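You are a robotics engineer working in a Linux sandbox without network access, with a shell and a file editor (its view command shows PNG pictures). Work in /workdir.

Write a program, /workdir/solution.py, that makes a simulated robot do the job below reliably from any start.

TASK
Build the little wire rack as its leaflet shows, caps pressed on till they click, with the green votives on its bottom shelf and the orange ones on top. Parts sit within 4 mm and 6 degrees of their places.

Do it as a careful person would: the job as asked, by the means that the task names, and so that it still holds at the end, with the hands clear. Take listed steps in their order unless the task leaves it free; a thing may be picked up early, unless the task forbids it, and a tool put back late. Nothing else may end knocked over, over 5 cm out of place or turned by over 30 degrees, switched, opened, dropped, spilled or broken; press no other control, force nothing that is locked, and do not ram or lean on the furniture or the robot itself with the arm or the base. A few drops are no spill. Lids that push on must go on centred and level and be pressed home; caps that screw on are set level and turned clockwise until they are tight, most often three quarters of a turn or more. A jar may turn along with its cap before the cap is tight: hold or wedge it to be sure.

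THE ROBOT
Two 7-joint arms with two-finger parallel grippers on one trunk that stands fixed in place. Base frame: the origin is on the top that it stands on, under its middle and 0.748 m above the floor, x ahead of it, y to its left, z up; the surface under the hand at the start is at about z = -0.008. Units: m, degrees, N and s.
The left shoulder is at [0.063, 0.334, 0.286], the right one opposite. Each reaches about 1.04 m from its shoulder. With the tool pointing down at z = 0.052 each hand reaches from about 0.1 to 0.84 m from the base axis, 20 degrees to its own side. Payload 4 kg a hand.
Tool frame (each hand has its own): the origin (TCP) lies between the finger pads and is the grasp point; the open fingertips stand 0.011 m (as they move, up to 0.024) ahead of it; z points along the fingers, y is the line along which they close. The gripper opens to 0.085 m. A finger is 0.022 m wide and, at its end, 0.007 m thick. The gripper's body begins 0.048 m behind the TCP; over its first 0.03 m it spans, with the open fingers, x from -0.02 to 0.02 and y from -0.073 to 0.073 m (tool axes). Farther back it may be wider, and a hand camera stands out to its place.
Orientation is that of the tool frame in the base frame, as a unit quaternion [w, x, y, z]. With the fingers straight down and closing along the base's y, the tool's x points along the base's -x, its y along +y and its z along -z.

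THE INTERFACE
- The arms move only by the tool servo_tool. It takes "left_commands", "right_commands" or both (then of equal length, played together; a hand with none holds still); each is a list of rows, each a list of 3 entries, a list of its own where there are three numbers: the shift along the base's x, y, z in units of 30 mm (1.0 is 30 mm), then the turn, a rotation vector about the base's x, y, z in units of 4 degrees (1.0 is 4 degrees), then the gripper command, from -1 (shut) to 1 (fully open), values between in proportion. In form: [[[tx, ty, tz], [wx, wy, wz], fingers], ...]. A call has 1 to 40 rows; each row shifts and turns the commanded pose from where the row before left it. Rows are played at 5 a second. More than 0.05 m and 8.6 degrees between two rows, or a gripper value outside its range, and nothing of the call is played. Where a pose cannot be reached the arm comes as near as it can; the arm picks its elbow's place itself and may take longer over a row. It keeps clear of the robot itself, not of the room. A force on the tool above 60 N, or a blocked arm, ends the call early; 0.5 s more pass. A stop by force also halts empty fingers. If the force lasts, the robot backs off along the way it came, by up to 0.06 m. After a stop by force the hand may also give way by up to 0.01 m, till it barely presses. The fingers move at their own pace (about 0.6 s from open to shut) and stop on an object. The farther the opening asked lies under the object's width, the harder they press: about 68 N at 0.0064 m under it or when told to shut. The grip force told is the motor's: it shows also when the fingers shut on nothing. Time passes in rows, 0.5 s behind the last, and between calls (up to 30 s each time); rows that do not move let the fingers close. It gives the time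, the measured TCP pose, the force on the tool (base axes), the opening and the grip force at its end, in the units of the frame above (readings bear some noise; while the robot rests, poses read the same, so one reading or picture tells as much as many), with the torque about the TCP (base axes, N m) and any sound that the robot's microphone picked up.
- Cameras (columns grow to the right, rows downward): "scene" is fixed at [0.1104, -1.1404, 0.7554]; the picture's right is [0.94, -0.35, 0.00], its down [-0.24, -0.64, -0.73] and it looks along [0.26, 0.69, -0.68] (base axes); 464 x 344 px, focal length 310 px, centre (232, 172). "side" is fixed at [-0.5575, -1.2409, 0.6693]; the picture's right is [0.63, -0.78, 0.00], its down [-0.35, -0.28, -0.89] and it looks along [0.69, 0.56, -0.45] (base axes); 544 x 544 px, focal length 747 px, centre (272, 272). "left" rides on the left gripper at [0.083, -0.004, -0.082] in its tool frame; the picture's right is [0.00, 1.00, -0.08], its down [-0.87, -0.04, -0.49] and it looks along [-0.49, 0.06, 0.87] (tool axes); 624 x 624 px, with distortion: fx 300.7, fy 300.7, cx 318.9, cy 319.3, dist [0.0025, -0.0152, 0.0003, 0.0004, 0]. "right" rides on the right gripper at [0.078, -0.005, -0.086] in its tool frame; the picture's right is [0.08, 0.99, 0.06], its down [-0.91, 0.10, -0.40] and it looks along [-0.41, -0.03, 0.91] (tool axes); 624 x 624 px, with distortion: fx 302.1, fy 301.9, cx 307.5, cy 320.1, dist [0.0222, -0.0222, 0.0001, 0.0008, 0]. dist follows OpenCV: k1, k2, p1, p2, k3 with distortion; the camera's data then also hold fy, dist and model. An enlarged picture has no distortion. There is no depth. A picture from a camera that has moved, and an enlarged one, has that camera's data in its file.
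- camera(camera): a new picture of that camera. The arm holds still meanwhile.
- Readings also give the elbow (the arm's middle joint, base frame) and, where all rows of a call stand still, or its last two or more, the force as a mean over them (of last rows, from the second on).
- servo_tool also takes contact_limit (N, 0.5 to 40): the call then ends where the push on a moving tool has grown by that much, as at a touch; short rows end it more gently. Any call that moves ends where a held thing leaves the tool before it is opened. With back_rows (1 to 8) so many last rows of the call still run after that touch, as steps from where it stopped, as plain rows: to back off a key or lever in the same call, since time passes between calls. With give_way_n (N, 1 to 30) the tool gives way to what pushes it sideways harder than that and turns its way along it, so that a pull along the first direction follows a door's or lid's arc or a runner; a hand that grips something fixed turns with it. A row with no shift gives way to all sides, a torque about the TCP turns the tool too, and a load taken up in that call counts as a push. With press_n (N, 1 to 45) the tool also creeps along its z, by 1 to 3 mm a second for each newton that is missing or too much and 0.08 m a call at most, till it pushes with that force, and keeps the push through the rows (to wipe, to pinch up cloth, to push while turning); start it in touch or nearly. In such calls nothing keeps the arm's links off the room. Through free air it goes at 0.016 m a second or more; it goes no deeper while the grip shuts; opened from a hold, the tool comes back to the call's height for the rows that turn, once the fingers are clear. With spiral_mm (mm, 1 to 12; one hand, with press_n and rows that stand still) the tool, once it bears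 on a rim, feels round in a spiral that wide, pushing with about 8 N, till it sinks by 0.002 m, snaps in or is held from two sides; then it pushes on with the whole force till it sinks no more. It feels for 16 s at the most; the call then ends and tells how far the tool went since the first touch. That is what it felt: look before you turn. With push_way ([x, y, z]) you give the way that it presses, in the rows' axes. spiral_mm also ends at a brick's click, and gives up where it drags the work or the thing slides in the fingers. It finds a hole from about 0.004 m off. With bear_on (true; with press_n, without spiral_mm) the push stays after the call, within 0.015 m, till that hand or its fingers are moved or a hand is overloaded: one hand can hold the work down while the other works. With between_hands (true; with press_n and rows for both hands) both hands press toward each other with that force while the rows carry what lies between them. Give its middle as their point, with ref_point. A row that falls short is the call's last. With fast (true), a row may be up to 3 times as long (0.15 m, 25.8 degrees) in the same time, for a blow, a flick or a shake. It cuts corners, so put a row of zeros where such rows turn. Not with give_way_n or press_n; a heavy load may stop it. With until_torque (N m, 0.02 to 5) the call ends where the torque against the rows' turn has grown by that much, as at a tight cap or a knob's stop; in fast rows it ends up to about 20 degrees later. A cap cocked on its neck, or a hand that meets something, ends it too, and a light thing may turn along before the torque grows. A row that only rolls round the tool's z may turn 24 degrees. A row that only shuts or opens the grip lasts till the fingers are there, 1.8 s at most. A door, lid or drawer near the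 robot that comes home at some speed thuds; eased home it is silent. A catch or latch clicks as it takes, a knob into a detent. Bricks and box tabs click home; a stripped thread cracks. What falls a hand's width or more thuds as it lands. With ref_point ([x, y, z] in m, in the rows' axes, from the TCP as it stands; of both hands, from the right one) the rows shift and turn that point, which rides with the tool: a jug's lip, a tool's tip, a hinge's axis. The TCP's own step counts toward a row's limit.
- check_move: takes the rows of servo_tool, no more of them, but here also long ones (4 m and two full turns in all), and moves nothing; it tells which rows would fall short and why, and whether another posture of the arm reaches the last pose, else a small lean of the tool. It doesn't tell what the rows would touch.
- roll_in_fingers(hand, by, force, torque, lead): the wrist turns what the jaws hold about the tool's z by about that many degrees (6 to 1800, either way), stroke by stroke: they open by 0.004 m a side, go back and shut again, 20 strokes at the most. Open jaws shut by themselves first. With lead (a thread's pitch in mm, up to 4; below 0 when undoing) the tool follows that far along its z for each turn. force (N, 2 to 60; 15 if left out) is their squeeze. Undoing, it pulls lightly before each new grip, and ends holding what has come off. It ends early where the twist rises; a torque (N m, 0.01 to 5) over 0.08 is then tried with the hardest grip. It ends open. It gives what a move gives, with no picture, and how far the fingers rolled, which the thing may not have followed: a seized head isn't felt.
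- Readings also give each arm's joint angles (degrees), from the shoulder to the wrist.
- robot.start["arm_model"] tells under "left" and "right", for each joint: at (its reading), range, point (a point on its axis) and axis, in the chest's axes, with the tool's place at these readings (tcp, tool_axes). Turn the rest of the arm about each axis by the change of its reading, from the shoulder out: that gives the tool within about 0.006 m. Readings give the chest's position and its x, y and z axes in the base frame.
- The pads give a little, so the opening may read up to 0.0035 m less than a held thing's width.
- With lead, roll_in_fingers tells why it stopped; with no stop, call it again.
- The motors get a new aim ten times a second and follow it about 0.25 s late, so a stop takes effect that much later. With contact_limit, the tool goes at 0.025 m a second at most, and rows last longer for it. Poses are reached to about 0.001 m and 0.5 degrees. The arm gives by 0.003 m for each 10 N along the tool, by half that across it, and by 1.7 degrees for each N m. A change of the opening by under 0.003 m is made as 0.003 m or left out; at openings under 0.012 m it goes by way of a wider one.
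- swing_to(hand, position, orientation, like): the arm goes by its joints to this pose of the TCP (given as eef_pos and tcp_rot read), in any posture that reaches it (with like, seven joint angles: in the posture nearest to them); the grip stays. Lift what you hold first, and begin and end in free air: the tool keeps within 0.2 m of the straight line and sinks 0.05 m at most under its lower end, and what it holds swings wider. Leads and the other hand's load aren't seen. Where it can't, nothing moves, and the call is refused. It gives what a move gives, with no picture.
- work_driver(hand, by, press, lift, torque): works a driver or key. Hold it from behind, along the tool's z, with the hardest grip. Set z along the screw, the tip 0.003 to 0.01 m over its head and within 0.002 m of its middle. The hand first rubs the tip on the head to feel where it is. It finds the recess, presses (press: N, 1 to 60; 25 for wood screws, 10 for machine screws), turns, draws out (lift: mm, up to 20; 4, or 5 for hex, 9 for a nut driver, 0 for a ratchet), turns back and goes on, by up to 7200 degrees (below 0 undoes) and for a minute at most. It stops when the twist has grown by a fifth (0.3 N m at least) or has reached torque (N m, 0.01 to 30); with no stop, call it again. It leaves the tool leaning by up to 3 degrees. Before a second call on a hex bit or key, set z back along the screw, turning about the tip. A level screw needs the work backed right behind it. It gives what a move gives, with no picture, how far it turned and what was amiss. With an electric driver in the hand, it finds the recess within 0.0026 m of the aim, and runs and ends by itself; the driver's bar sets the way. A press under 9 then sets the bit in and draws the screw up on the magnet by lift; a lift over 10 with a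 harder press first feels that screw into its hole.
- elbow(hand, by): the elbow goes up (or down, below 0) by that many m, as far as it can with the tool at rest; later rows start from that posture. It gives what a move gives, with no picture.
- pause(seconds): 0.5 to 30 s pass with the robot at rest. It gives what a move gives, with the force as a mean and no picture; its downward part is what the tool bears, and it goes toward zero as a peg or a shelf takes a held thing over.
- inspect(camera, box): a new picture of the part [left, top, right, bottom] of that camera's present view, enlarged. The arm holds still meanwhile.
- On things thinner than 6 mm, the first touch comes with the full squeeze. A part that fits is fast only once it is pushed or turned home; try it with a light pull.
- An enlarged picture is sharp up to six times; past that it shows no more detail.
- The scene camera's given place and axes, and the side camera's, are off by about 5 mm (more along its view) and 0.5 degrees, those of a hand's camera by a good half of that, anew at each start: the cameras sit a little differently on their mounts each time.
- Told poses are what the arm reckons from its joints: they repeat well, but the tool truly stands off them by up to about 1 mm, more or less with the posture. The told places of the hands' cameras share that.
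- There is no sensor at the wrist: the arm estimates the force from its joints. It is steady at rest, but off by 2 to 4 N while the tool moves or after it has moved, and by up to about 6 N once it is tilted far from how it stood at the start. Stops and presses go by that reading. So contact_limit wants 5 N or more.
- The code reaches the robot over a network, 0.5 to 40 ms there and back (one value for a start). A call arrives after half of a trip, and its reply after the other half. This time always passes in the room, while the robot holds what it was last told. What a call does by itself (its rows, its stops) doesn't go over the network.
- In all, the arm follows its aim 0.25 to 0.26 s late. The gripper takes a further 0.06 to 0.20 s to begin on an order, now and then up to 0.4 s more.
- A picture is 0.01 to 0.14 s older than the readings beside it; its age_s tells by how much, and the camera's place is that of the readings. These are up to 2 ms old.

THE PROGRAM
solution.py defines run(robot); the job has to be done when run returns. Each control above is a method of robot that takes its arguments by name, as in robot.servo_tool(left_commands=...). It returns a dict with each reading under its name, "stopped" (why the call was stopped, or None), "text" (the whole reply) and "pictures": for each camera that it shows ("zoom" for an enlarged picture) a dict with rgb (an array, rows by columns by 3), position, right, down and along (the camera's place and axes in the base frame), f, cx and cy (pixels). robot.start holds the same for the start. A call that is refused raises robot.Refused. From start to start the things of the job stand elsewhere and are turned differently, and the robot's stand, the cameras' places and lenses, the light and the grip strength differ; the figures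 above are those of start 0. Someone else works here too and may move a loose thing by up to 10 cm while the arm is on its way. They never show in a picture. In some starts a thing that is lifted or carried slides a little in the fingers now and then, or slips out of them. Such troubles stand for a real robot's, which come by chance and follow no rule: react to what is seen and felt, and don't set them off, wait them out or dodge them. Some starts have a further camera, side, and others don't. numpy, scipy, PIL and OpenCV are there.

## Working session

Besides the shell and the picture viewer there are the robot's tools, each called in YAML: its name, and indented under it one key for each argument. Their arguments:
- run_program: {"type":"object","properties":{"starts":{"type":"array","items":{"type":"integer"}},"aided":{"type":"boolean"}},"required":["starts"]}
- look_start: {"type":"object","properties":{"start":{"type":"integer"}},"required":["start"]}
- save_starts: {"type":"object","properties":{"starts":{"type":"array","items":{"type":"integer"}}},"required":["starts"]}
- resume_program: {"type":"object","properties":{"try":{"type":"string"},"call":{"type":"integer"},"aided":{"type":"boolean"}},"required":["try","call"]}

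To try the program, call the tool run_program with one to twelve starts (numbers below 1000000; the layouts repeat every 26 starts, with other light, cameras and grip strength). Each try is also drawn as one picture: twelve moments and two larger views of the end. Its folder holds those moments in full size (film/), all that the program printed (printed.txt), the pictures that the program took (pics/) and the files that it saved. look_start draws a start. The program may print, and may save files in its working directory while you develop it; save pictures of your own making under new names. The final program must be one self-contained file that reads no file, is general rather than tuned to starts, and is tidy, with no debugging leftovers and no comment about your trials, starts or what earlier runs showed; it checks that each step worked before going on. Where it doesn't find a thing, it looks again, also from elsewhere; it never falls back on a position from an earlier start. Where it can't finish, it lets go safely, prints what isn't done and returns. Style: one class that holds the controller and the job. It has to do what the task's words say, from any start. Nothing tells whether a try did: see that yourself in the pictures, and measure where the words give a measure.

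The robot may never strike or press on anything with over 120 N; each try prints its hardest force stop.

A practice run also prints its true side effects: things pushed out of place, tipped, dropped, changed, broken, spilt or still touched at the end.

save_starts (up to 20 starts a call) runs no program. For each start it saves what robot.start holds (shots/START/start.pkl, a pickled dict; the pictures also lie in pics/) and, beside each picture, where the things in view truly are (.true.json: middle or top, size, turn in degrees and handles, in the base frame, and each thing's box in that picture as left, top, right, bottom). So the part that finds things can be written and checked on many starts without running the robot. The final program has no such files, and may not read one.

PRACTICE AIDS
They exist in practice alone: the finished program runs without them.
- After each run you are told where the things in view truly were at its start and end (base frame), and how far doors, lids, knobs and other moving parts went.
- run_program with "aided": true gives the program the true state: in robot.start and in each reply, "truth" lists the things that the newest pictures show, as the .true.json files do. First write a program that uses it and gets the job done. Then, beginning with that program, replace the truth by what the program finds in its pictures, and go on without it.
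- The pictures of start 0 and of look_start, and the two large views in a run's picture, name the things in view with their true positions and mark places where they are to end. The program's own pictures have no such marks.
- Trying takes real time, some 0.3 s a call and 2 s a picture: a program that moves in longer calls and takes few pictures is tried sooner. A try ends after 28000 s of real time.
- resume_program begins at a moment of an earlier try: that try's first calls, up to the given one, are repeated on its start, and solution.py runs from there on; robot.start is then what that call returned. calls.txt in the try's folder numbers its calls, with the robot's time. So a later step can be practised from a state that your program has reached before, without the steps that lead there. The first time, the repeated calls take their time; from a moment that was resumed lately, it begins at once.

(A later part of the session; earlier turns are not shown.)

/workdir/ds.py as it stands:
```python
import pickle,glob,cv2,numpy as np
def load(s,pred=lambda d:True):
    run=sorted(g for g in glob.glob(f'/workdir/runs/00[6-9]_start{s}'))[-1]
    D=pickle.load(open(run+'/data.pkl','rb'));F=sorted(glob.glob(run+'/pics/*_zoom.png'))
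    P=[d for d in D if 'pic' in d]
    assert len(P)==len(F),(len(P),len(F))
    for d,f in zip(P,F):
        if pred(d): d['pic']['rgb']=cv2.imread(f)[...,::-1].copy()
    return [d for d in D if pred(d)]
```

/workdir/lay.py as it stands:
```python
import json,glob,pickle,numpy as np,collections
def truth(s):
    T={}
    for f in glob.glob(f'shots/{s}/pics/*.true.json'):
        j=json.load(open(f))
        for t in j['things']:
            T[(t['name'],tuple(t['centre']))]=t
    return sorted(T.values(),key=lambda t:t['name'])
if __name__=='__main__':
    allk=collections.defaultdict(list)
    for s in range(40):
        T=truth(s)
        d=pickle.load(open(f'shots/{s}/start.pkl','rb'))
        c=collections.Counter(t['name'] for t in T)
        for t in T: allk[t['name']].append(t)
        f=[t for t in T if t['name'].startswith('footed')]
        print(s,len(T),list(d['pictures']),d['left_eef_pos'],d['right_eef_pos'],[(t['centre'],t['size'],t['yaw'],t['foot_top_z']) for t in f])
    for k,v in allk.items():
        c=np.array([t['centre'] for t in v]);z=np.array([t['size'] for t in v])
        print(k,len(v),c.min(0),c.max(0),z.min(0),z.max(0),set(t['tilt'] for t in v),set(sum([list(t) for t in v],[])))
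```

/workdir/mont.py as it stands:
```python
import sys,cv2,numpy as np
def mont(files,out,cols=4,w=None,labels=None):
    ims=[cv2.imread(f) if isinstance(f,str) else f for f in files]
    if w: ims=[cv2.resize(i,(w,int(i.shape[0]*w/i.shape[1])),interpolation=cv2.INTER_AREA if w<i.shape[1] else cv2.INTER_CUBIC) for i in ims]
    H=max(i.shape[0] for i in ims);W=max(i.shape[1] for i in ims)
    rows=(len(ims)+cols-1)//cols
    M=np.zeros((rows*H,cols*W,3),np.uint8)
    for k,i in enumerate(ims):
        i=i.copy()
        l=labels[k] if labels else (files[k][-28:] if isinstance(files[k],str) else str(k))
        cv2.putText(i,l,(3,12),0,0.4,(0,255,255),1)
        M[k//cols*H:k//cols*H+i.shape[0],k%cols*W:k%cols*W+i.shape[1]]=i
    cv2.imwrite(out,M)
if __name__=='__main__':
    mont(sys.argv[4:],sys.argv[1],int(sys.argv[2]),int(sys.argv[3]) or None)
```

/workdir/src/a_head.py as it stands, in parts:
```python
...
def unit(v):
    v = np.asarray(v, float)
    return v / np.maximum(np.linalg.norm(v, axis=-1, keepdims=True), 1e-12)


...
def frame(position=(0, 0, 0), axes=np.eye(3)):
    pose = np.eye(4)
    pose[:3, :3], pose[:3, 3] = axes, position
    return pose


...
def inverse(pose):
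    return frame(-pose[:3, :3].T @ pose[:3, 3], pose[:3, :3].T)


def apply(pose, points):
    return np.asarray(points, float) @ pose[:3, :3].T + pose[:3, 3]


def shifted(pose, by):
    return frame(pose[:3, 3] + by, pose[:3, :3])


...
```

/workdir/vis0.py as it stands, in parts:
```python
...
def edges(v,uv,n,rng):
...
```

View /workdir/v/a.png

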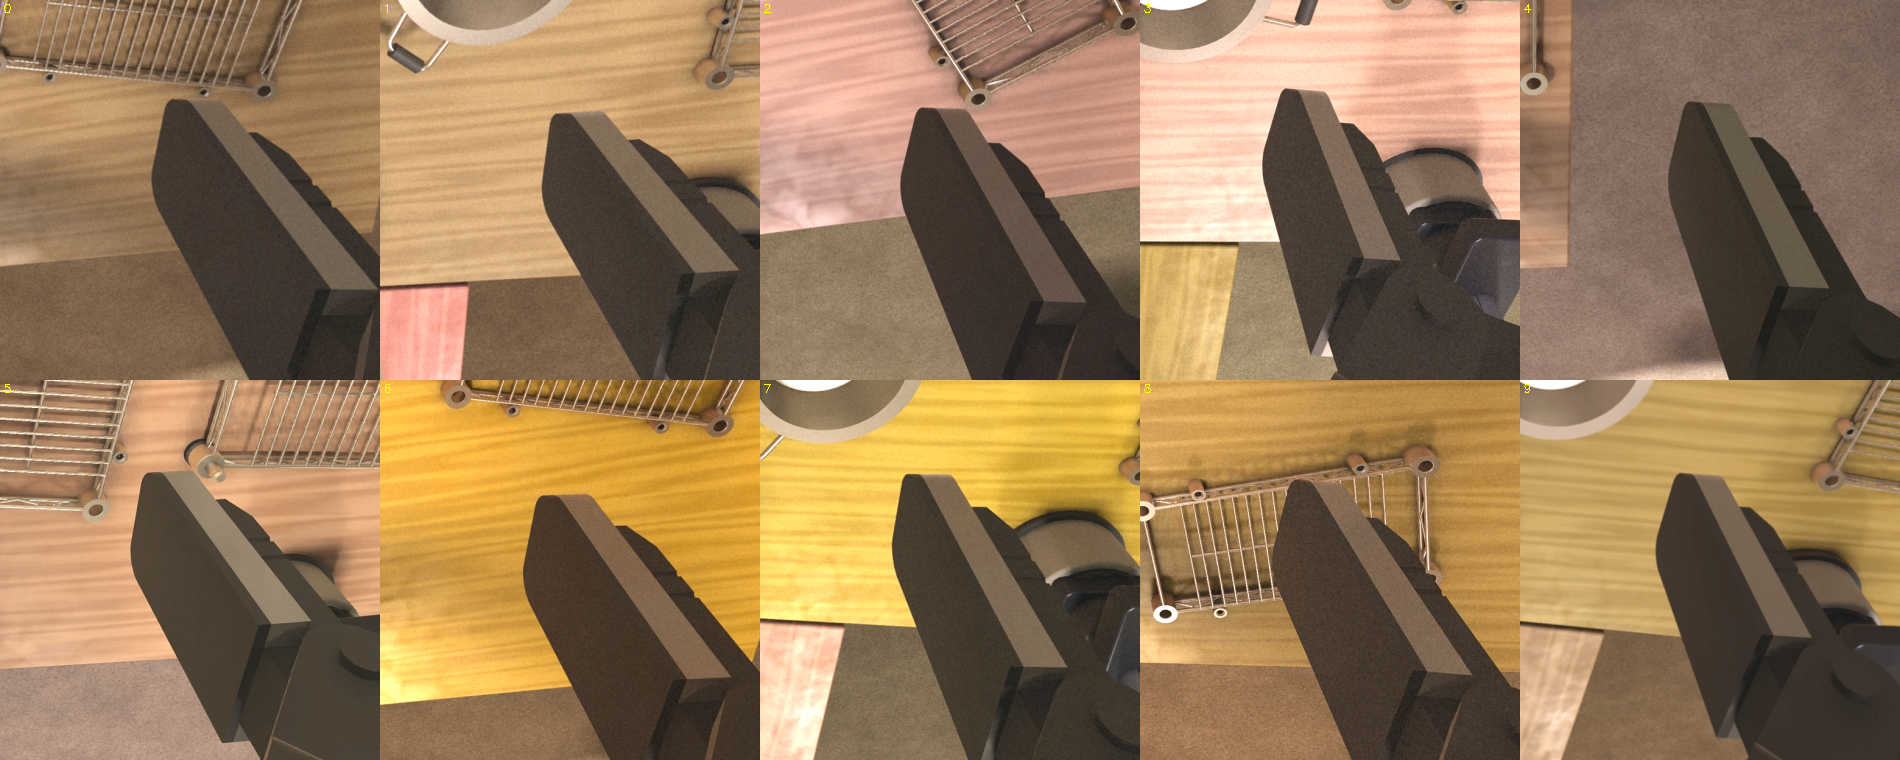

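```bash
cd /workdir; cat > src/b_edges.py <<'E'


# ---------------------------------------------------------------- outlines in pictures
# A view is an undistorted picture with its camera: rgb, pose, f, centre and a mask of what is hidden.
# A shape is a set of edge samples, made from level rings and from rods that show two outlines.

def make_shape(rings=(), rods=(), scale=1.0, spacing=3.0):
    """rings: (x, y, z, radius); rods: (end, end, radius), plain edges if the radius is 0; all in mm."""
    at, way, side = [], [], []
    for *middle, radius in rings:
        count = int(np.clip(18 * radius / spacing, 16, 48))
        angle = (np.arange(count) + 0.4) * 2 * np.pi / count
        out = np.c_[np.cos(angle), np.sin(angle), 0 * angle]
        at.append(middle + radius * out)
        way.append(np.cross(Z, out))
        side.append(0 * angle)
    rods = [(np.array(a, float), np.array(b, float), radius) for a, b, radius in rods]
    for a, b, radius in rods:
        count = int(np.clip(np.linalg.norm(b - a) / spacing, 2, 24))
        for offset in {radius, -radius}:
            at.append(a + (np.arange(count)[:, None] + 0.5) / count * (b - a))
            way.append(np.tile(unit(b - a), (count, 1)))
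            side.append(np.full(count, offset))
    k = scale * MM
    return Record(at=np.vstack(at) * k, way=np.vstack(way), side=np.concatenate(side) * k,
                  solids=[(a * k, b * k, radius * k) for a, b, radius in rods if radius > 3])


def project(view, points):
    local = (np.asarray(points) - view.pose[:3, 3]) @ view.pose[:3, :3]
    return local[..., :2] / np.maximum(local[..., 2:], 1e-3) * view.f + view.centre


def in_sight(view, pixels, border=3):
    rows, columns = view.hidden.shape
    u, v = np.round(pixels).astype(int).T
    inside = (u >= border) & (v >= border) & (u < columns - border) & (v < rows - border)
    return inside & (view.hidden[np.clip(v, 0, rows - 1), np.clip(u, 0, columns - 1)] == 0)


def behind(points, eye, solids):
    """Which points are hidden from the eye by one of the solid cylinders."""
    ray, hidden = unit(eye - points), np.zeros(len(points), bool)
    for a, b, radius in solids:
        length, axis = np.linalg.norm(b - a), unit(b - a)
        height, climb = (points - a) @ axis, ray @ axis + 1e-9
        out, drift = points - a - np.outer(height, axis), ray - np.outer(climb, axis)
        speed, lead = (drift ** 2).sum(1) + 1e-12, (out * drift).sum(1)
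        root = np.sqrt(np.maximum(lead ** 2 - speed * ((out ** 2).sum(1) - (radius - 0.1 * MM) ** 2), 0))
        ends = np.sort([-height / climb, (length - height) / climb], axis=0)
        enters = np.maximum(np.maximum((-lead - root) / speed, ends[0]), 0.2 * MM)
        hidden |= np.minimum((root - lead) / speed, ends[1]) > enters
    return hidden


def outline(shape, pose, view):
    """The visible edge samples: their places on the part, their pixels and their normals in the picture."""
    eye = apply(inverse(pose), view.pose[:3, 3])
    across = np.cross(shape.way, eye - shape.at)
    points = shape.at + across * (shape.side / np.sqrt(np.maximum((across ** 2).sum(1) - shape.side ** 2, 1e-10)))[:, None]
    world = apply(pose, points)
    pixels = project(view, world)
    tangent = project(view, world + 1e-4 * shape.way @ pose[:3, :3].T) - pixels
    keep = (in_sight(view, pixels) & ~behind(points, eye, shape.solids)
            & ((across ** 2).sum(1) > 4 * shape.side ** 2))
    return points[keep], pixels[keep], unit(tangent[keep, ::-1] * (-1, 1))


def crop(view, low, high, shrink=1):
    """A window of the view, with the logarithm of its colours made ready for finding edges."""
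    left, top = np.maximum(np.floor(low), 0).astype(int)
    right, bottom = np.minimum(np.ceil(high), view.hidden.shape[::-1]).astype(int)
    size = (right - left) // shrink, (bottom - top) // shrink
    if min(size) < 8:
        return None
    window = np.s_[top:top + size[1] * shrink, left:left + size[0] * shrink]
    tone = cv2.resize(np.log(view.rgb[window] + np.float32(16)), size, interpolation=cv2.INTER_AREA)
    return Record(pose=view.pose, f=view.f / shrink, centre=(view.centre + 0.5 - (left, top)) / shrink - 0.5,
                  hidden=view.hidden[window][::shrink, ::shrink], tone=cv2.GaussianBlur(tone, (0, 0), 0.8))


def edge_field(tone, floor=None):
    """Each pixel's edge direction as a doubled angle; its length saturates for clear edges."""
    gx, gy = cv2.Sobel(tone, -1, 1, 0, scale=0.125), cv2.Sobel(tone, -1, 0, 1, scale=0.125)
    xx, yy, xy = (cv2.transform(product, np.ones((1, 3))) for product in (gx * gx, gy * gy, gx * gy))
    if floor is None:
        floor = float(np.clip(3 * np.sqrt(np.percentile((xx + yy)[::3, ::3], 35)), 0.012, 0.04))
    total = xx + yy + floor ** 2
    return cv2.merge([(xx - yy) / total, 2 * xy / total])


def doubled(normals):
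    return np.c_[normals[:, 0] ** 2 - normals[:, 1] ** 2, 2 * normals[:, 0] * normals[:, 1]].astype(np.float32)


def sample(image, pixels):
    pixels = np.asarray(pixels, np.float32)
    return cv2.remap(image, pixels[..., 0], pixels[..., 1], cv2.INTER_LINEAR, borderMode=cv2.BORDER_REPLICATE)


def nearest_edges(window, pixels, normals, span):
    """For each sample, the distance along its normal to the likeliest edge, and how clear that edge is."""
    steps = np.arange(-np.ceil(2.5 * span) - 1.5, np.ceil(2.5 * span) + 2, 0.5)
    line = pixels[:, None] + steps[:, None] * normals[:, None]
    along = (normals[:, ::-1] * (1, -1))[:, None]
    profile = sum(sample(window.tone, line + k * along) for k in (-1.5, 0, 1.5)) / 3
    slope = np.linalg.norm(profile[:, 2:] - profile[:, :-2], axis=2)
    before, peak, after = slope[:, :-2], slope[:, 1:-1], slope[:, 2:]
    clear = (peak > before) * (peak >= after) * peak ** 2 / (peak ** 2 + 0.035 ** 2)
    best = np.arange(len(pixels)), (clear * np.exp(-0.5 * (steps[2:-2] / span) ** 2)).argmax(1)
    fine = 0.25 * (before - after)[best] / np.minimum((before - 2 * peak + after)[best], -1e-9)
    return steps[2:-2][best[1]] + np.clip(fine, -0.5, 0.5), clear[best]


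def fit_edges(shape, pose, windows, slack, spans=(3, 2, 1.2)):
    """Move the pose till the outline lies on edges. slack: expected shifts and turns along the part's axes."""
    slack, moved = np.asarray(slack, float), np.zeros(6)
    for span in spans:
        slopes, gaps, weights = [], [], []
        for window in windows:
            points, pixels, normals = outline(shape, pose, window)
            if len(points) == 0:
                continue
            gap, clear = nearest_edges(window, pixels, normals, span)
            depth = (apply(pose, points) - window.pose[:3, 3]) @ window.pose[:3, 2]
            pull = np.c_[normals * window.f, -((pixels - window.centre) * normals).sum(1)] / depth[:, None]
            pull = pull @ window.pose[:3, :3].T @ pose[:3, :3]
            slopes.append(np.c_[pull, np.cross(points, pull)] * slack)
            gaps.append(gap)
            weights.append(clear)
        if not gaps:
            break
        slope, gap, clear = np.vstack(slopes), np.concatenate(gaps), np.concatenate(weights)
        step = np.zeros(6)
        for _ in range(5):
            weight = clear / (1 + ((gap - slope @ step) / (0.5 * span)) ** 2)
            step = np.linalg.solve(slope.T @ (slope * weight[:, None]) + np.eye(6), slope.T @ (weight * gap) - moved)
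        moved += step
        pose = pose @ frame((step * slack)[:3], rot((step * slack)[3:]))
    return pose


def edge_match(shape, pose, windows):
    """How well the outline lies on edges of its own direction: about 0 by chance, 1 at best."""
    total, count = 0.0, 0
    for window in windows:
        _, pixels, normals = outline(shape, pose, window)
        if len(pixels):
            total += float((sample(window.field, pixels[None])[0] * doubled(normals)).sum())
            count += len(pixels)
    return total / max(count, 0.3 * len(shape.at))


def window_on(view, shape, pose, reach, grain=0.1 * MM):
    """The window that holds the shape wherever it is within reach; None if too little of it is in view."""
    _, pixels, _ = outline(shape, pose, view)
    if len(pixels) < 12:
        return None
    per_metre = view.f / ((apply(pose, shape.at.mean(0)) - view.pose[:3, 3]) @ view.pose[:3, 2])
    margin = reach * per_metre + 12
    window = crop(view, pixels.min(0) - margin, pixels.max(0) + margin, max(1, int(grain * per_metre + 0.5)))
    if window:
        window.field, window.per_metre = edge_field(window.tone), per_metre * window.f / view.f
    return window


def best_shifts(window, shape, pose, reach, count=3):
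    """Slide the outline over the window; gives the best poses, each with its match."""
    points, pixels, normals = outline(shape, pose, window)
    if len(points) < 12:
        return []
    span = int(reach * window.per_metre) + 1
    planes = [np.pad(plane, span) for plane in cv2.split(window.field)]
    votes = np.zeros((2 * span + 1,) * 2, np.float32)
    for (u, v), weights in zip(np.round(pixels).astype(int), doubled(normals)):
        for plane, weight in zip(planes, weights):
            votes += weight * plane[v:v + 2 * span + 1, u:u + 2 * span + 1]
    found = []
    for _ in range(count):
        _, top, _, spot = cv2.minMaxLoc(votes)
        shift = window.pose[:3, :2] @ (np.array(spot) - span) / window.per_metre
        found.append((top / max(len(points), 0.3 * len(shape.at)), shifted(pose, shift)))
        cv2.circle(votes, spot, 4, -1e3, -1)
    return [item for item in found if item[0] >= 0.8 * found[0][0]]


def sight(view, shape, pose, reach, turn=(0, 0, 0)):
    """Find the shape near the pose in one view. The line of sight is exact, the distance along it is not."""
    coarse = window_on(view, shape, pose, reach, max(0.25 * MM, reach / 50))
    best = None
    for _, guess in best_shifts(coarse, shape, pose, reach) if coarse else []:
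        slack = (*[max(reach, 3 * MM)] * 3, *turn)
        guess = fit_edges(shape, guess, [coarse], slack, (2, 1.2))
        fine = window_on(view, shape, guess, MM) if coarse.f < view.f else coarse
        if fine is None:
            continue
        if fine is not coarse:
            guess = fit_edges(shape, guess, [fine], slack, (2, 1.2))
        match = edge_match(shape, guess, [fine])
        if best is None or match > best.match:
            best = Record(pose=guess, point=guess[:3, 3], eye=view.pose[:3, 3], match=match, view=view)
    return best
E
cat > dev.py <<'E'
import glob as _g
for _f in sorted(_g.glob('/workdir/src/*.py')): exec(compile(open(_f).read(),_f,'exec'))
import pickle,time,sys,json,os
from mont import mont
from ds import load
from lay import truth
np.set_printoptions(precision=2,suppress=True,linewidth=190)
def mkview(pic):
    U,_,V=np.linalg.svd(np.array([pic['right'],pic['down'],pic['along']]).T)
    return Record(rgb=pic['rgb'],pose=frame(pic['position'],U@V),f=pic['f'],centre=np.array([pic['cx'],pic['cy']])-0.5,hidden=np.zeros(pic['rgb'].shape[:2],np.uint8))
def overlay(view,items,gain=1.5,r=20):
    im=np.clip(view.rgb[...,::-1]*gain,0,255).astype(np.uint8).copy()
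    im[view.hidden>0,0]=120
    for k,(sh,T) in enumerate(items):
        for p in outline(sh,T,view)[1]: cv2.circle(im,tuple(np.round(p*16).astype(int).tolist()),r,[(0,255,0),(255,255,0),(255,0,255)][k%3],-1,cv2.LINE_AA,4)
    return im
E
cat > c1.py <<'E'
from dev import *
out={}
for s in range(26):
    D=load(s,lambda d:d['tag'][0] in('cal','touch'))
    for h in ('left','right'):
        C=[d for d in D if d['hand']==h and d['tag'][0]=='cal']
        if len(C)<12: continue
        sc=C[0]['tag'][4];sh=make_shape([(0,0,0,5.45),(0,0,0,10),(0,0,-14,10)],[((0,0,-14),(0,0,0),10)],sc)
        mts=[inverse(frame(*d['tcp']))@mkview(d['pic']).pose for d in C]
        mt=frame(np.mean([m[:3,3] for m in mts],0),Rotation.from_matrix([m[:3,:3] for m in mts]).mean().as_matrix())
        obs=[];Q0=np.zeros((4,3));t=time.time()
        for d in C:
            v=mkview(d['pic']);g=sight(v,sh,frame(d['tag'][3]),12*MM);Q0[d['tag'][2]]=d['tag'][3]
            if g and g.match>.45: obs.append((d['tag'][2],v.pose@inverse(mt),unit(apply(inverse(v.pose),g.point)),g.match,d['tag'][1]))
        t=(time.time()-t)/len(C)
        def res(p):
            M=frame(mt[:3,3]+p[:3]*MM,rot(p[3:6]*DEG)@mt[:3,:3]);Q=Q0+p[6:18].reshape(4,3)*MM;r=[]
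            for k,T,u,_,vp in obs:
                if vp==0: T=T@frame(p[18:21]*.2*MM,rot(p[21:24]*.02*DEG))
                r.append(np.cross(apply(inverse(T@M),Q[k]),u)/MM)
            return np.r_[np.ravel(r)/0.07,p[:3]/3,p[3:6]/0.4,p[18:]]
        o=least_squares(res,np.zeros(24),loss='soft_l1');p=o.x;Q=Q0+p[6:18].reshape(4,3)*MM
        L=(np.linalg.norm(Q[0]-Q[2])+np.linalg.norm(Q[1]-Q[3]))/2
        tz=[d for d in D if d['hand']==h and d['tag'][0]=='touch'][0]['tcp'][0][2]
        dz=Q[:,2].mean()-(tz-0.0241)
        M=frame(mt[:3,3]+p[:3]*MM+dz*Z,rot(p[3:6]*DEG)@mt[:3,:3]);out[s,h]=(mt,M,L/.21)
        print(s,h[0],len(obs),'m%.2f'%np.mean([o_[3] for o_ in obs]),(M[:3,3]-mt[:3,3])/MM,p[3:6],'rms %.2f'%(np.std(o.fun[:-12])*.07),'s %.4f %.4f'%(L/.21,sc),'%.3f'%t)
pickle.dump(out,open('cal.pkl','wb'))
E
python3 c1.py
```

```text
0 l 16 m0.69 [ 1.29 -2.12  0.15] [ 0.14  0.18 -0.03] rms 0.04 s 1.0291 1.0261 0.014
0 r 16 m0.74 [ 1.97 -2.05 -0.99] [-0.08  0.09  0.08] rms 0.06 s 1.0289 1.0261 0.009
1 l 16 m0.69 [ 0.57 -2.37  1.69] [ 0.04  0.1  -0.02] rms 0.06 s 1.0005 1.0000 0.008
1 r 16 m0.68 [-5.2  -0.52  7.82] [ 0.05 -0.18 -0.01] rms 0.03 s 0.9993 1.0000 0.010
2 l 16 m0.74 [ 1.76 -0.85  1.08] [0.13 0.13 0.14] rms 0.05 s 0.9883 0.9870 0.006
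2 r 16 m0.72 [ 4.17  0.09 -6.24] [-0.25  0.01  0.02] rms 0.03 s 0.9896 0.9870 0.007
3 l 16 m0.70 [0.82 0.65 2.53] [ 0.21  0.11 -0.  ] rms 0.05 s 1.0555 1.0522 0.007
3 r 16 m0.72 [-0.19  1.2   0.91] [ 0.02 -0.03 -0.05] rms 0.04 s 1.0541 1.0522 0.006
4 l 16 m0.66 [2.63 2.86 0.71] [0.4  0.31 0.07] rms 0.05 s 0.9790 0.9783 0.007
4 r 16 m0.74 [-1.01  1.23 -2.3 ] [ 0.01  0.27 -0.21] rms 0.08 s 0.9799 0.9783 0.008
5 l 16 m0.75 [ 0.9  -1.23 -1.86] [ 0.4  -0.17  0.03] rms 0.02 s 0.9573 0.9565 0.007
5 r 16 m0.70 [ 0.44 -2.66 -0.97] [-0.14  0.23  0.06] rms 0.05 s 0.9554 0.9565 0.006
6 r 16 m0.70 [ 1.21  0.64 -7.65] [-0.16  0.26 -0.02] rms 0.03 s 1.0749 1.0739 0.010
7 l 15 m0.64 [ 3.    1.   -4.08] [-0.11 -0.22 -0.06] rms 0.06 s 1.0296 1.0304 0.006
7 r 16 m0.67 [-0.89  0.62  3.85] [ 0.13  0.15 -0.01] rms 0.03 s 1.0309 1.0304 0.006
8 l 16 m0.70 [ 3.86  1.23 -3.21] [0.06 0.   0.08] rms 0.07 s 0.9336 0.9348 0.006
8 r 16 m0.75 [-3.51  0.82  6.1 ] [-0.08 -0.07 -0.22] rms 0.07 s 0.9337 0.9348 0.009
10 l 16 m0.76 [0.68 0.43 0.95] [ 0.01 -0.11  0.04] rms 0.04 s 1.0271 1.0304 0.009
10 r 16 m0.77 [-2.7  -1.02  3.89] [ 0.13  0.09 -0.06] rms 0.04 s 1.0263 1.0304 0.012
12 l 16 m0.67 [ 3.38  1.11 -5.24] [ 0.28  0.05 -0.01] rms 0.05 s 0.9778 0.9783 0.007
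12 r 16 m0.74 [ 0.67  1.73 -0.83] [ 0.29 -0.01 -0.  ] rms 0.05 s 0.9784 0.9783 0.013
14 l 16 m0.69 [0.15 0.39 1.19] [-0.14  0.25  0.06] rms 0.05 s 1.0348 1.0348 0.010
14 r 16 m0.67 [ 2.56  0.48 -1.36] [-0.29  0.14  0.06] rms 0.04 s 1.0352 1.0348 0.013
15 l 16 m0.70 [ 2.36  0.19 -4.92] [ 0.05 -0.09  0.03] rms 0.05 s 0.9519 0.9522 0.006
15 r 16 m0.73 [ 3.    2.85 -4.26] [-0.26 -0.13 -0.11] rms 0.03 s 0.9527 0.9522 0.009
16 l 16 m0.76 [-0.58 -0.07 -3.22] [ 0.04  0.09 -0.03] rms 0.04 s 1.0100 1.0087 0.006
16 r 16 m0.77 [ 0.35 -0.26 -1.74] [-0.12  0.06  0.13] rms 0.06 s 1.0066 1.0087 0.007
18 l 16 m0.72 [-1.95  1.22  2.74] [-0.13 -0.34 -0.19] rms 0.07 s 0.9336 0.9348 0.008
18 r 16 m0.73 [-2.29  1.53  6.69] [ 0.17 -0.06 -0.01] rms 0.05 s 0.9334 0.9348 0.008
19 l 16 m0.67 [ 1.33  1.86 -2.51] [ 0.08  0.09 -0.19] rms 0.06 s 0.9358 0.9391 0.007
19 r 16 m0.72 [-2.84  1.    3.66] [-0.04  0.17 -0.01] rms 0.03 s 0.9355 0.9391 0.007
20 l 16 m0.71 [ 0.61 -1.34 -4.46] [ 0.14  0.2  -0.02] rms 0.05 s 0.9352 0.9348 0.008
21 l 16 m0.72 [-4.68 -0.68  4.71] [ 0.54 -0.18  0.1 ] rms 0.05 s 1.0334 1.0304 0.011
21 r 16 m0.71 [ 1.46 -0.55 -0.81] [ 0.14 -0.24  0.01] rms 0.02 s 1.0293 1.0304 0.008
22 l 16 m0.79 [ 1.49 -1.44 -2.33] [ 0.   -0.18  0.08] rms 0.04 s 0.9859 0.9870 0.009
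22 r 16 m0.73 [-0.78  0.25  1.19] [ 0.03 -0.21 -0.01] rms 0.03 s 0.9889 0.9870 0.007
23 l 16 m0.77 [-1.88  1.46  7.43] [-0.27  0.2  -0.11] rms 0.03 s 0.9986 1.0000 0.010
23 r 16 m0.78 [0.25 1.22 3.84] [-0.04  0.08 -0.05] rms 0.04 s 1.0001 1.0000 0.007
24 r 16 m0.76 [-0.15  2.53  1.5 ] [-0.09  0.03 -0.11] rms 0.03 s 0.9522 0.9522 0.006
25 l 16 m0.75 [-0.17  1.21 -2.62] [ 0.07  0.01 -0.05] rms 0.04 s 1.0090 1.0087 0.006
25 r 16 m0.71 [ 2.75 -1.13 -4.94] [0.05 0.12 0.11] rms 0.07 s 1.0102 1.0087 0.007
```

```bash
cd /workdir && ls && cat src/a_head.py && cat src/b_edges.py
```

```text
E0.pkl
base.py
c1.py
cal.pkl
dev.py
ds.py
e1.py
e2.py
e3.py
e4.py
kin0.py
lay.py
like.py
m1.py
m2.py
m3.py
m4.py
m5.py
mont.py
pics
plotlay.py
runs
shots
solution.py
src
start0
v
vis0.py
"""Build the little wire rack and stock it with its votives."""
import itertools
from types import SimpleNamespace as Record

import cv2
import numpy as np
from scipy import ndimage
from scipy.optimize import least_squares
from scipy.spatial.transform import Rotation

MM = 0.001
DEG = np.pi / 180
X, Y, Z = np.eye(3)


# ---------------------------------------------------------------- geometry

def unit(v):
    v = np.asarray(v, float)
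    return v / np.maximum(np.linalg.norm(v, axis=-1, keepdims=True), 1e-12)


def wrap(angle, period=2 * np.pi):
    return (angle + period / 2) % period - period / 2


def rot(vector):
    return cv2.Rodrigues(np.asarray(vector, float))[0]


def rotvec(matrix):
    return Rotation.from_matrix(matrix).as_rotvec()


def frame(position=(0, 0, 0), axes=np.eye(3)):
    pose = np.eye(4)
    pose[:3, :3], pose[:3, 3] = axes, position
    return pose


def upright(position, yaw=0.0):
    return frame(position, rot(yaw * Z))


def inverse(pose):
    return frame(-pose[:3, :3].T @ pose[:3, 3], pose[:3, :3].T)


def apply(pose, points):
    return np.asarray(points, float) @ pose[:3, :3].T + pose[:3, 3]


def shifted(pose, by):
    return frame(pose[:3, 3] + by, pose[:3, :3])


def yaw_of(pose):
    return np.arctan2(pose[1, 0], pose[0, 0])


def tilt_of(pose):
    return np.arccos(np.clip(pose[2, 2], -1, 1))


def bearing(angle):
    return np.array([np.cos(angle), np.sin(angle), 0.0])


def apart(a, b):
    """Level distance between two points."""
    return np.linalg.norm((np.asarray(a) - b)[..., :2], axis=-1)


# ---------------------------------------------------------------- outlines in pictures
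# A view is an undistorted picture with its camera: rgb, pose, f, centre and a mask of what is hidden.
# A shape is a set of edge samples, made from level rings and from rods that show two outlines.

def make_shape(rings=(), rods=(), scale=1.0, spacing=3.0):
    """rings: (x, y, z, radius); rods: (end, end, radius), plain edges if the radius is 0; all in mm."""
    at, way, side = [], [], []
    for *middle, radius in rings:
        count = int(np.clip(18 * radius / spacing, 16, 48))
        angle = (np.arange(count) + 0.4) * 2 * np.pi / count
        out = np.c_[np.cos(angle), np.sin(angle), 0 * angle]
        at.append(middle + radius * out)
        way.append(np.cross(Z, out))
        side.append(0 * angle)
    rods = [(np.array(a, float), np.array(b, float), radius) for a, b, radius in rods]
    for a, b, radius in rods:
        count = int(np.clip(np.linalg.norm(b - a) / spacing, 2, 24))
        for offset in {radius, -radius}:
            at.append(a + (np.arange(count)[:, None] + 0.5) / count * (b - a))
            way.append(np.tile(unit(b - a), (count, 1)))
            side.append(np.full(count, offset))
    k = scale * MM
    return Record(at=np.vstack(at) * k, way=np.vstack(way), side=np.concatenate(side) * k,
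                  solids=[(a * k, b * k, radius * k) for a, b, radius in rods if radius > 3])


def project(view, points):
    local = (np.asarray(points) - view.pose[:3, 3]) @ view.pose[:3, :3]
    return local[..., :2] / np.maximum(local[..., 2:], 1e-3) * view.f + view.centre


def in_sight(view, pixels, border=3):
    rows, columns = view.hidden.shape
    u, v = np.round(pixels).astype(int).T
    inside = (u >= border) & (v >= border) & (u < columns - border) & (v < rows - border)
    return inside & (view.hidden[np.clip(v, 0, rows - 1), np.clip(u, 0, columns - 1)] == 0)


def behind(points, eye, solids):
    """Which points are hidden from the eye by one of the solid cylinders."""
    ray, hidden = unit(eye - points), np.zeros(len(points), bool)
    for a, b, radius in solids:
        length, axis = np.linalg.norm(b - a), unit(b - a)
        height, climb = (points - a) @ axis, ray @ axis + 1e-9
        out, drift = points - a - np.outer(height, axis), ray - np.outer(climb, axis)
        speed, lead = (drift ** 2).sum(1) + 1e-12, (out * drift).sum(1)
        root = np.sqrt(np.maximum(lead ** 2 - speed * ((out ** 2).sum(1) - (radius - 0.1 * MM) ** 2), 0))
        ends = np.sort([-height / climb, (length - height) / climb], axis=0)
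        enters = np.maximum(np.maximum((-lead - root) / speed, ends[0]), 0.2 * MM)
        hidden |= np.minimum((root - lead) / speed, ends[1]) > enters
    return hidden


def outline(shape, pose, view):
    """The visible edge samples: their places on the part, their pixels and their normals in the picture."""
    eye = apply(inverse(pose), view.pose[:3, 3])
    across = np.cross(shape.way, eye - shape.at)
    points = shape.at + across * (shape.side / np.sqrt(np.maximum((across ** 2).sum(1) - shape.side ** 2, 1e-10)))[:, None]
    world = apply(pose, points)
    pixels = project(view, world)
    tangent = project(view, world + 1e-4 * shape.way @ pose[:3, :3].T) - pixels
    keep = (in_sight(view, pixels) & ~behind(points, eye, shape.solids)
            & ((across ** 2).sum(1) > 4 * shape.side ** 2))
    return points[keep], pixels[keep], unit(tangent[keep, ::-1] * (-1, 1))


def crop(view, low, high, shrink=1):
    """A window of the view, with the logarithm of its colours made ready for finding edges."""
    left, top = np.maximum(np.floor(low), 0).astype(int)
    right, bottom = np.minimum(np.ceil(high), view.hidden.shape[::-1]).astype(int)
    size = (right - left) // shrink, (bottom - top) // shrink
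    if min(size) < 8:
        return None
    window = np.s_[top:top + size[1] * shrink, left:left + size[0] * shrink]
    tone = cv2.resize(np.log(view.rgb[window] + np.float32(16)), size, interpolation=cv2.INTER_AREA)
    return Record(pose=view.pose, f=view.f / shrink, centre=(view.centre + 0.5 - (left, top)) / shrink - 0.5,
                  hidden=view.hidden[window][::shrink, ::shrink], tone=cv2.GaussianBlur(tone, (0, 0), 0.8))


def edge_field(tone, floor=None):
    """Each pixel's edge direction as a doubled angle; its length saturates for clear edges."""
    gx, gy = cv2.Sobel(tone, -1, 1, 0, scale=0.125), cv2.Sobel(tone, -1, 0, 1, scale=0.125)
    xx, yy, xy = (cv2.transform(product, np.ones((1, 3))) for product in (gx * gx, gy * gy, gx * gy))
    if floor is None:
        floor = float(np.clip(3 * np.sqrt(np.percentile((xx + yy)[::3, ::3], 35)), 0.012, 0.04))
    total = xx + yy + floor ** 2
    return cv2.merge([(xx - yy) / total, 2 * xy / total])


def doubled(normals):
    return np.c_[normals[:, 0] ** 2 - normals[:, 1] ** 2, 2 * normals[:, 0] * normals[:, 1]].astype(np.float32)


def sample(image, pixels):
    pixels = np.asarray(pixels, np.float32)
    return cv2.remap(image, pixels[..., 0], pixels[..., 1], cv2.INTER_LINEAR, borderMode=cv2.BORDER_REPLICATE)


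def nearest_edges(window, pixels, normals, span):
    """For each sample, the distance along its normal to the likeliest edge, and how clear that edge is."""
    steps = np.arange(-np.ceil(2.5 * span) - 1.5, np.ceil(2.5 * span) + 2, 0.5)
    line = pixels[:, None] + steps[:, None] * normals[:, None]
    along = (normals[:, ::-1] * (1, -1))[:, None]
    profile = sum(sample(window.tone, line + k * along) for k in (-1.5, 0, 1.5)) / 3
    slope = np.linalg.norm(profile[:, 2:] - profile[:, :-2], axis=2)
    before, peak, after = slope[:, :-2], slope[:, 1:-1], slope[:, 2:]
    clear = (peak > before) * (peak >= after) * peak ** 2 / (peak ** 2 + 0.035 ** 2)
    best = np.arange(len(pixels)), (clear * np.exp(-0.5 * (steps[2:-2] / span) ** 2)).argmax(1)
    fine = 0.25 * (before - after)[best] / np.minimum((before - 2 * peak + after)[best], -1e-9)
    return steps[2:-2][best[1]] + np.clip(fine, -0.5, 0.5), clear[best]


def fit_edges(shape, pose, windows, slack, spans=(3, 2, 1.2)):
    """Move the pose till the outline lies on edges. slack: expected shifts and turns along the part's axes."""
    slack, moved = np.asarray(slack, float), np.zeros(6)
    for span in spans:
        slopes, gaps, weights = [], [], []
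        for window in windows:
            points, pixels, normals = outline(shape, pose, window)
            if len(points) == 0:
                continue
            gap, clear = nearest_edges(window, pixels, normals, span)
            depth = (apply(pose, points) - window.pose[:3, 3]) @ window.pose[:3, 2]
            pull = np.c_[normals * window.f, -((pixels - window.centre) * normals).sum(1)] / depth[:, None]
            pull = pull @ window.pose[:3, :3].T @ pose[:3, :3]
            slopes.append(np.c_[pull, np.cross(points, pull)] * slack)
            gaps.append(gap)
            weights.append(clear)
        if not gaps:
            break
        slope, gap, clear = np.vstack(slopes), np.concatenate(gaps), np.concatenate(weights)
        step = np.zeros(6)
        for _ in range(5):
            weight = clear / (1 + ((gap - slope @ step) / (0.5 * span)) ** 2)
            step = np.linalg.solve(slope.T @ (slope * weight[:, None]) + np.eye(6), slope.T @ (weight * gap) - moved)
        moved += step
        pose = pose @ frame((step * slack)[:3], rot((step * slack)[3:]))
    return pose


def edge_match(shape, pose, windows):
    """How well the outline lies on edges of its own direction: about 0 by chance, 1 at best."""
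    total, count = 0.0, 0
    for window in windows:
        _, pixels, normals = outline(shape, pose, window)
        if len(pixels):
            total += float((sample(window.field, pixels[None])[0] * doubled(normals)).sum())
            count += len(pixels)
    return total / max(count, 0.3 * len(shape.at))


def window_on(view, shape, pose, reach, grain=0.1 * MM):
    """The window that holds the shape wherever it is within reach; None if too little of it is in view."""
    _, pixels, _ = outline(shape, pose, view)
    if len(pixels) < 12:
        return None
    per_metre = view.f / ((apply(pose, shape.at.mean(0)) - view.pose[:3, 3]) @ view.pose[:3, 2])
    margin = reach * per_metre + 12
    window = crop(view, pixels.min(0) - margin, pixels.max(0) + margin, max(1, int(grain * per_metre + 0.5)))
    if window:
        window.field, window.per_metre = edge_field(window.tone), per_metre * window.f / view.f
    return window


def best_shifts(window, shape, pose, reach, count=3):
    """Slide the outline over the window; gives the best poses, each with its match."""
    points, pixels, normals = outline(shape, pose, window)
    if len(points) < 12:
        return []
    span = int(reach * window.per_metre) + 1
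    planes = [np.pad(plane, span) for plane in cv2.split(window.field)]
    votes = np.zeros((2 * span + 1,) * 2, np.float32)
    for (u, v), weights in zip(np.round(pixels).astype(int), doubled(normals)):
        for plane, weight in zip(planes, weights):
            votes += weight * plane[v:v + 2 * span + 1, u:u + 2 * span + 1]
    found = []
    for _ in range(count):
        _, top, _, spot = cv2.minMaxLoc(votes)
        shift = window.pose[:3, :2] @ (np.array(spot) - span) / window.per_metre
        found.append((top / max(len(points), 0.3 * len(shape.at)), shifted(pose, shift)))
        cv2.circle(votes, spot, 4, -1e3, -1)
    return [item for item in found if item[0] >= 0.8 * found[0][0]]


def sight(view, shape, pose, reach, turn=(0, 0, 0)):
    """Find the shape near the pose in one view. The line of sight is exact, the distance along it is not."""
    coarse = window_on(view, shape, pose, reach, max(0.25 * MM, reach / 50))
    best = None
    for _, guess in best_shifts(coarse, shape, pose, reach) if coarse else []:
        slack = (*[max(reach, 3 * MM)] * 3, *turn)
        guess = fit_edges(shape, guess, [coarse], slack, (2, 1.2))
        fine = window_on(view, shape, guess, MM) if coarse.f < view.f else coarse
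        if fine is None:
            continue
        if fine is not coarse:
            guess = fit_edges(shape, guess, [fine], slack, (2, 1.2))
        match = edge_match(shape, guess, [fine])
        if best is None or match > best.match:
            best = Record(pose=guess, point=guess[:3, 3], eye=view.pose[:3, 3], match=match, view=view)
    return best
```

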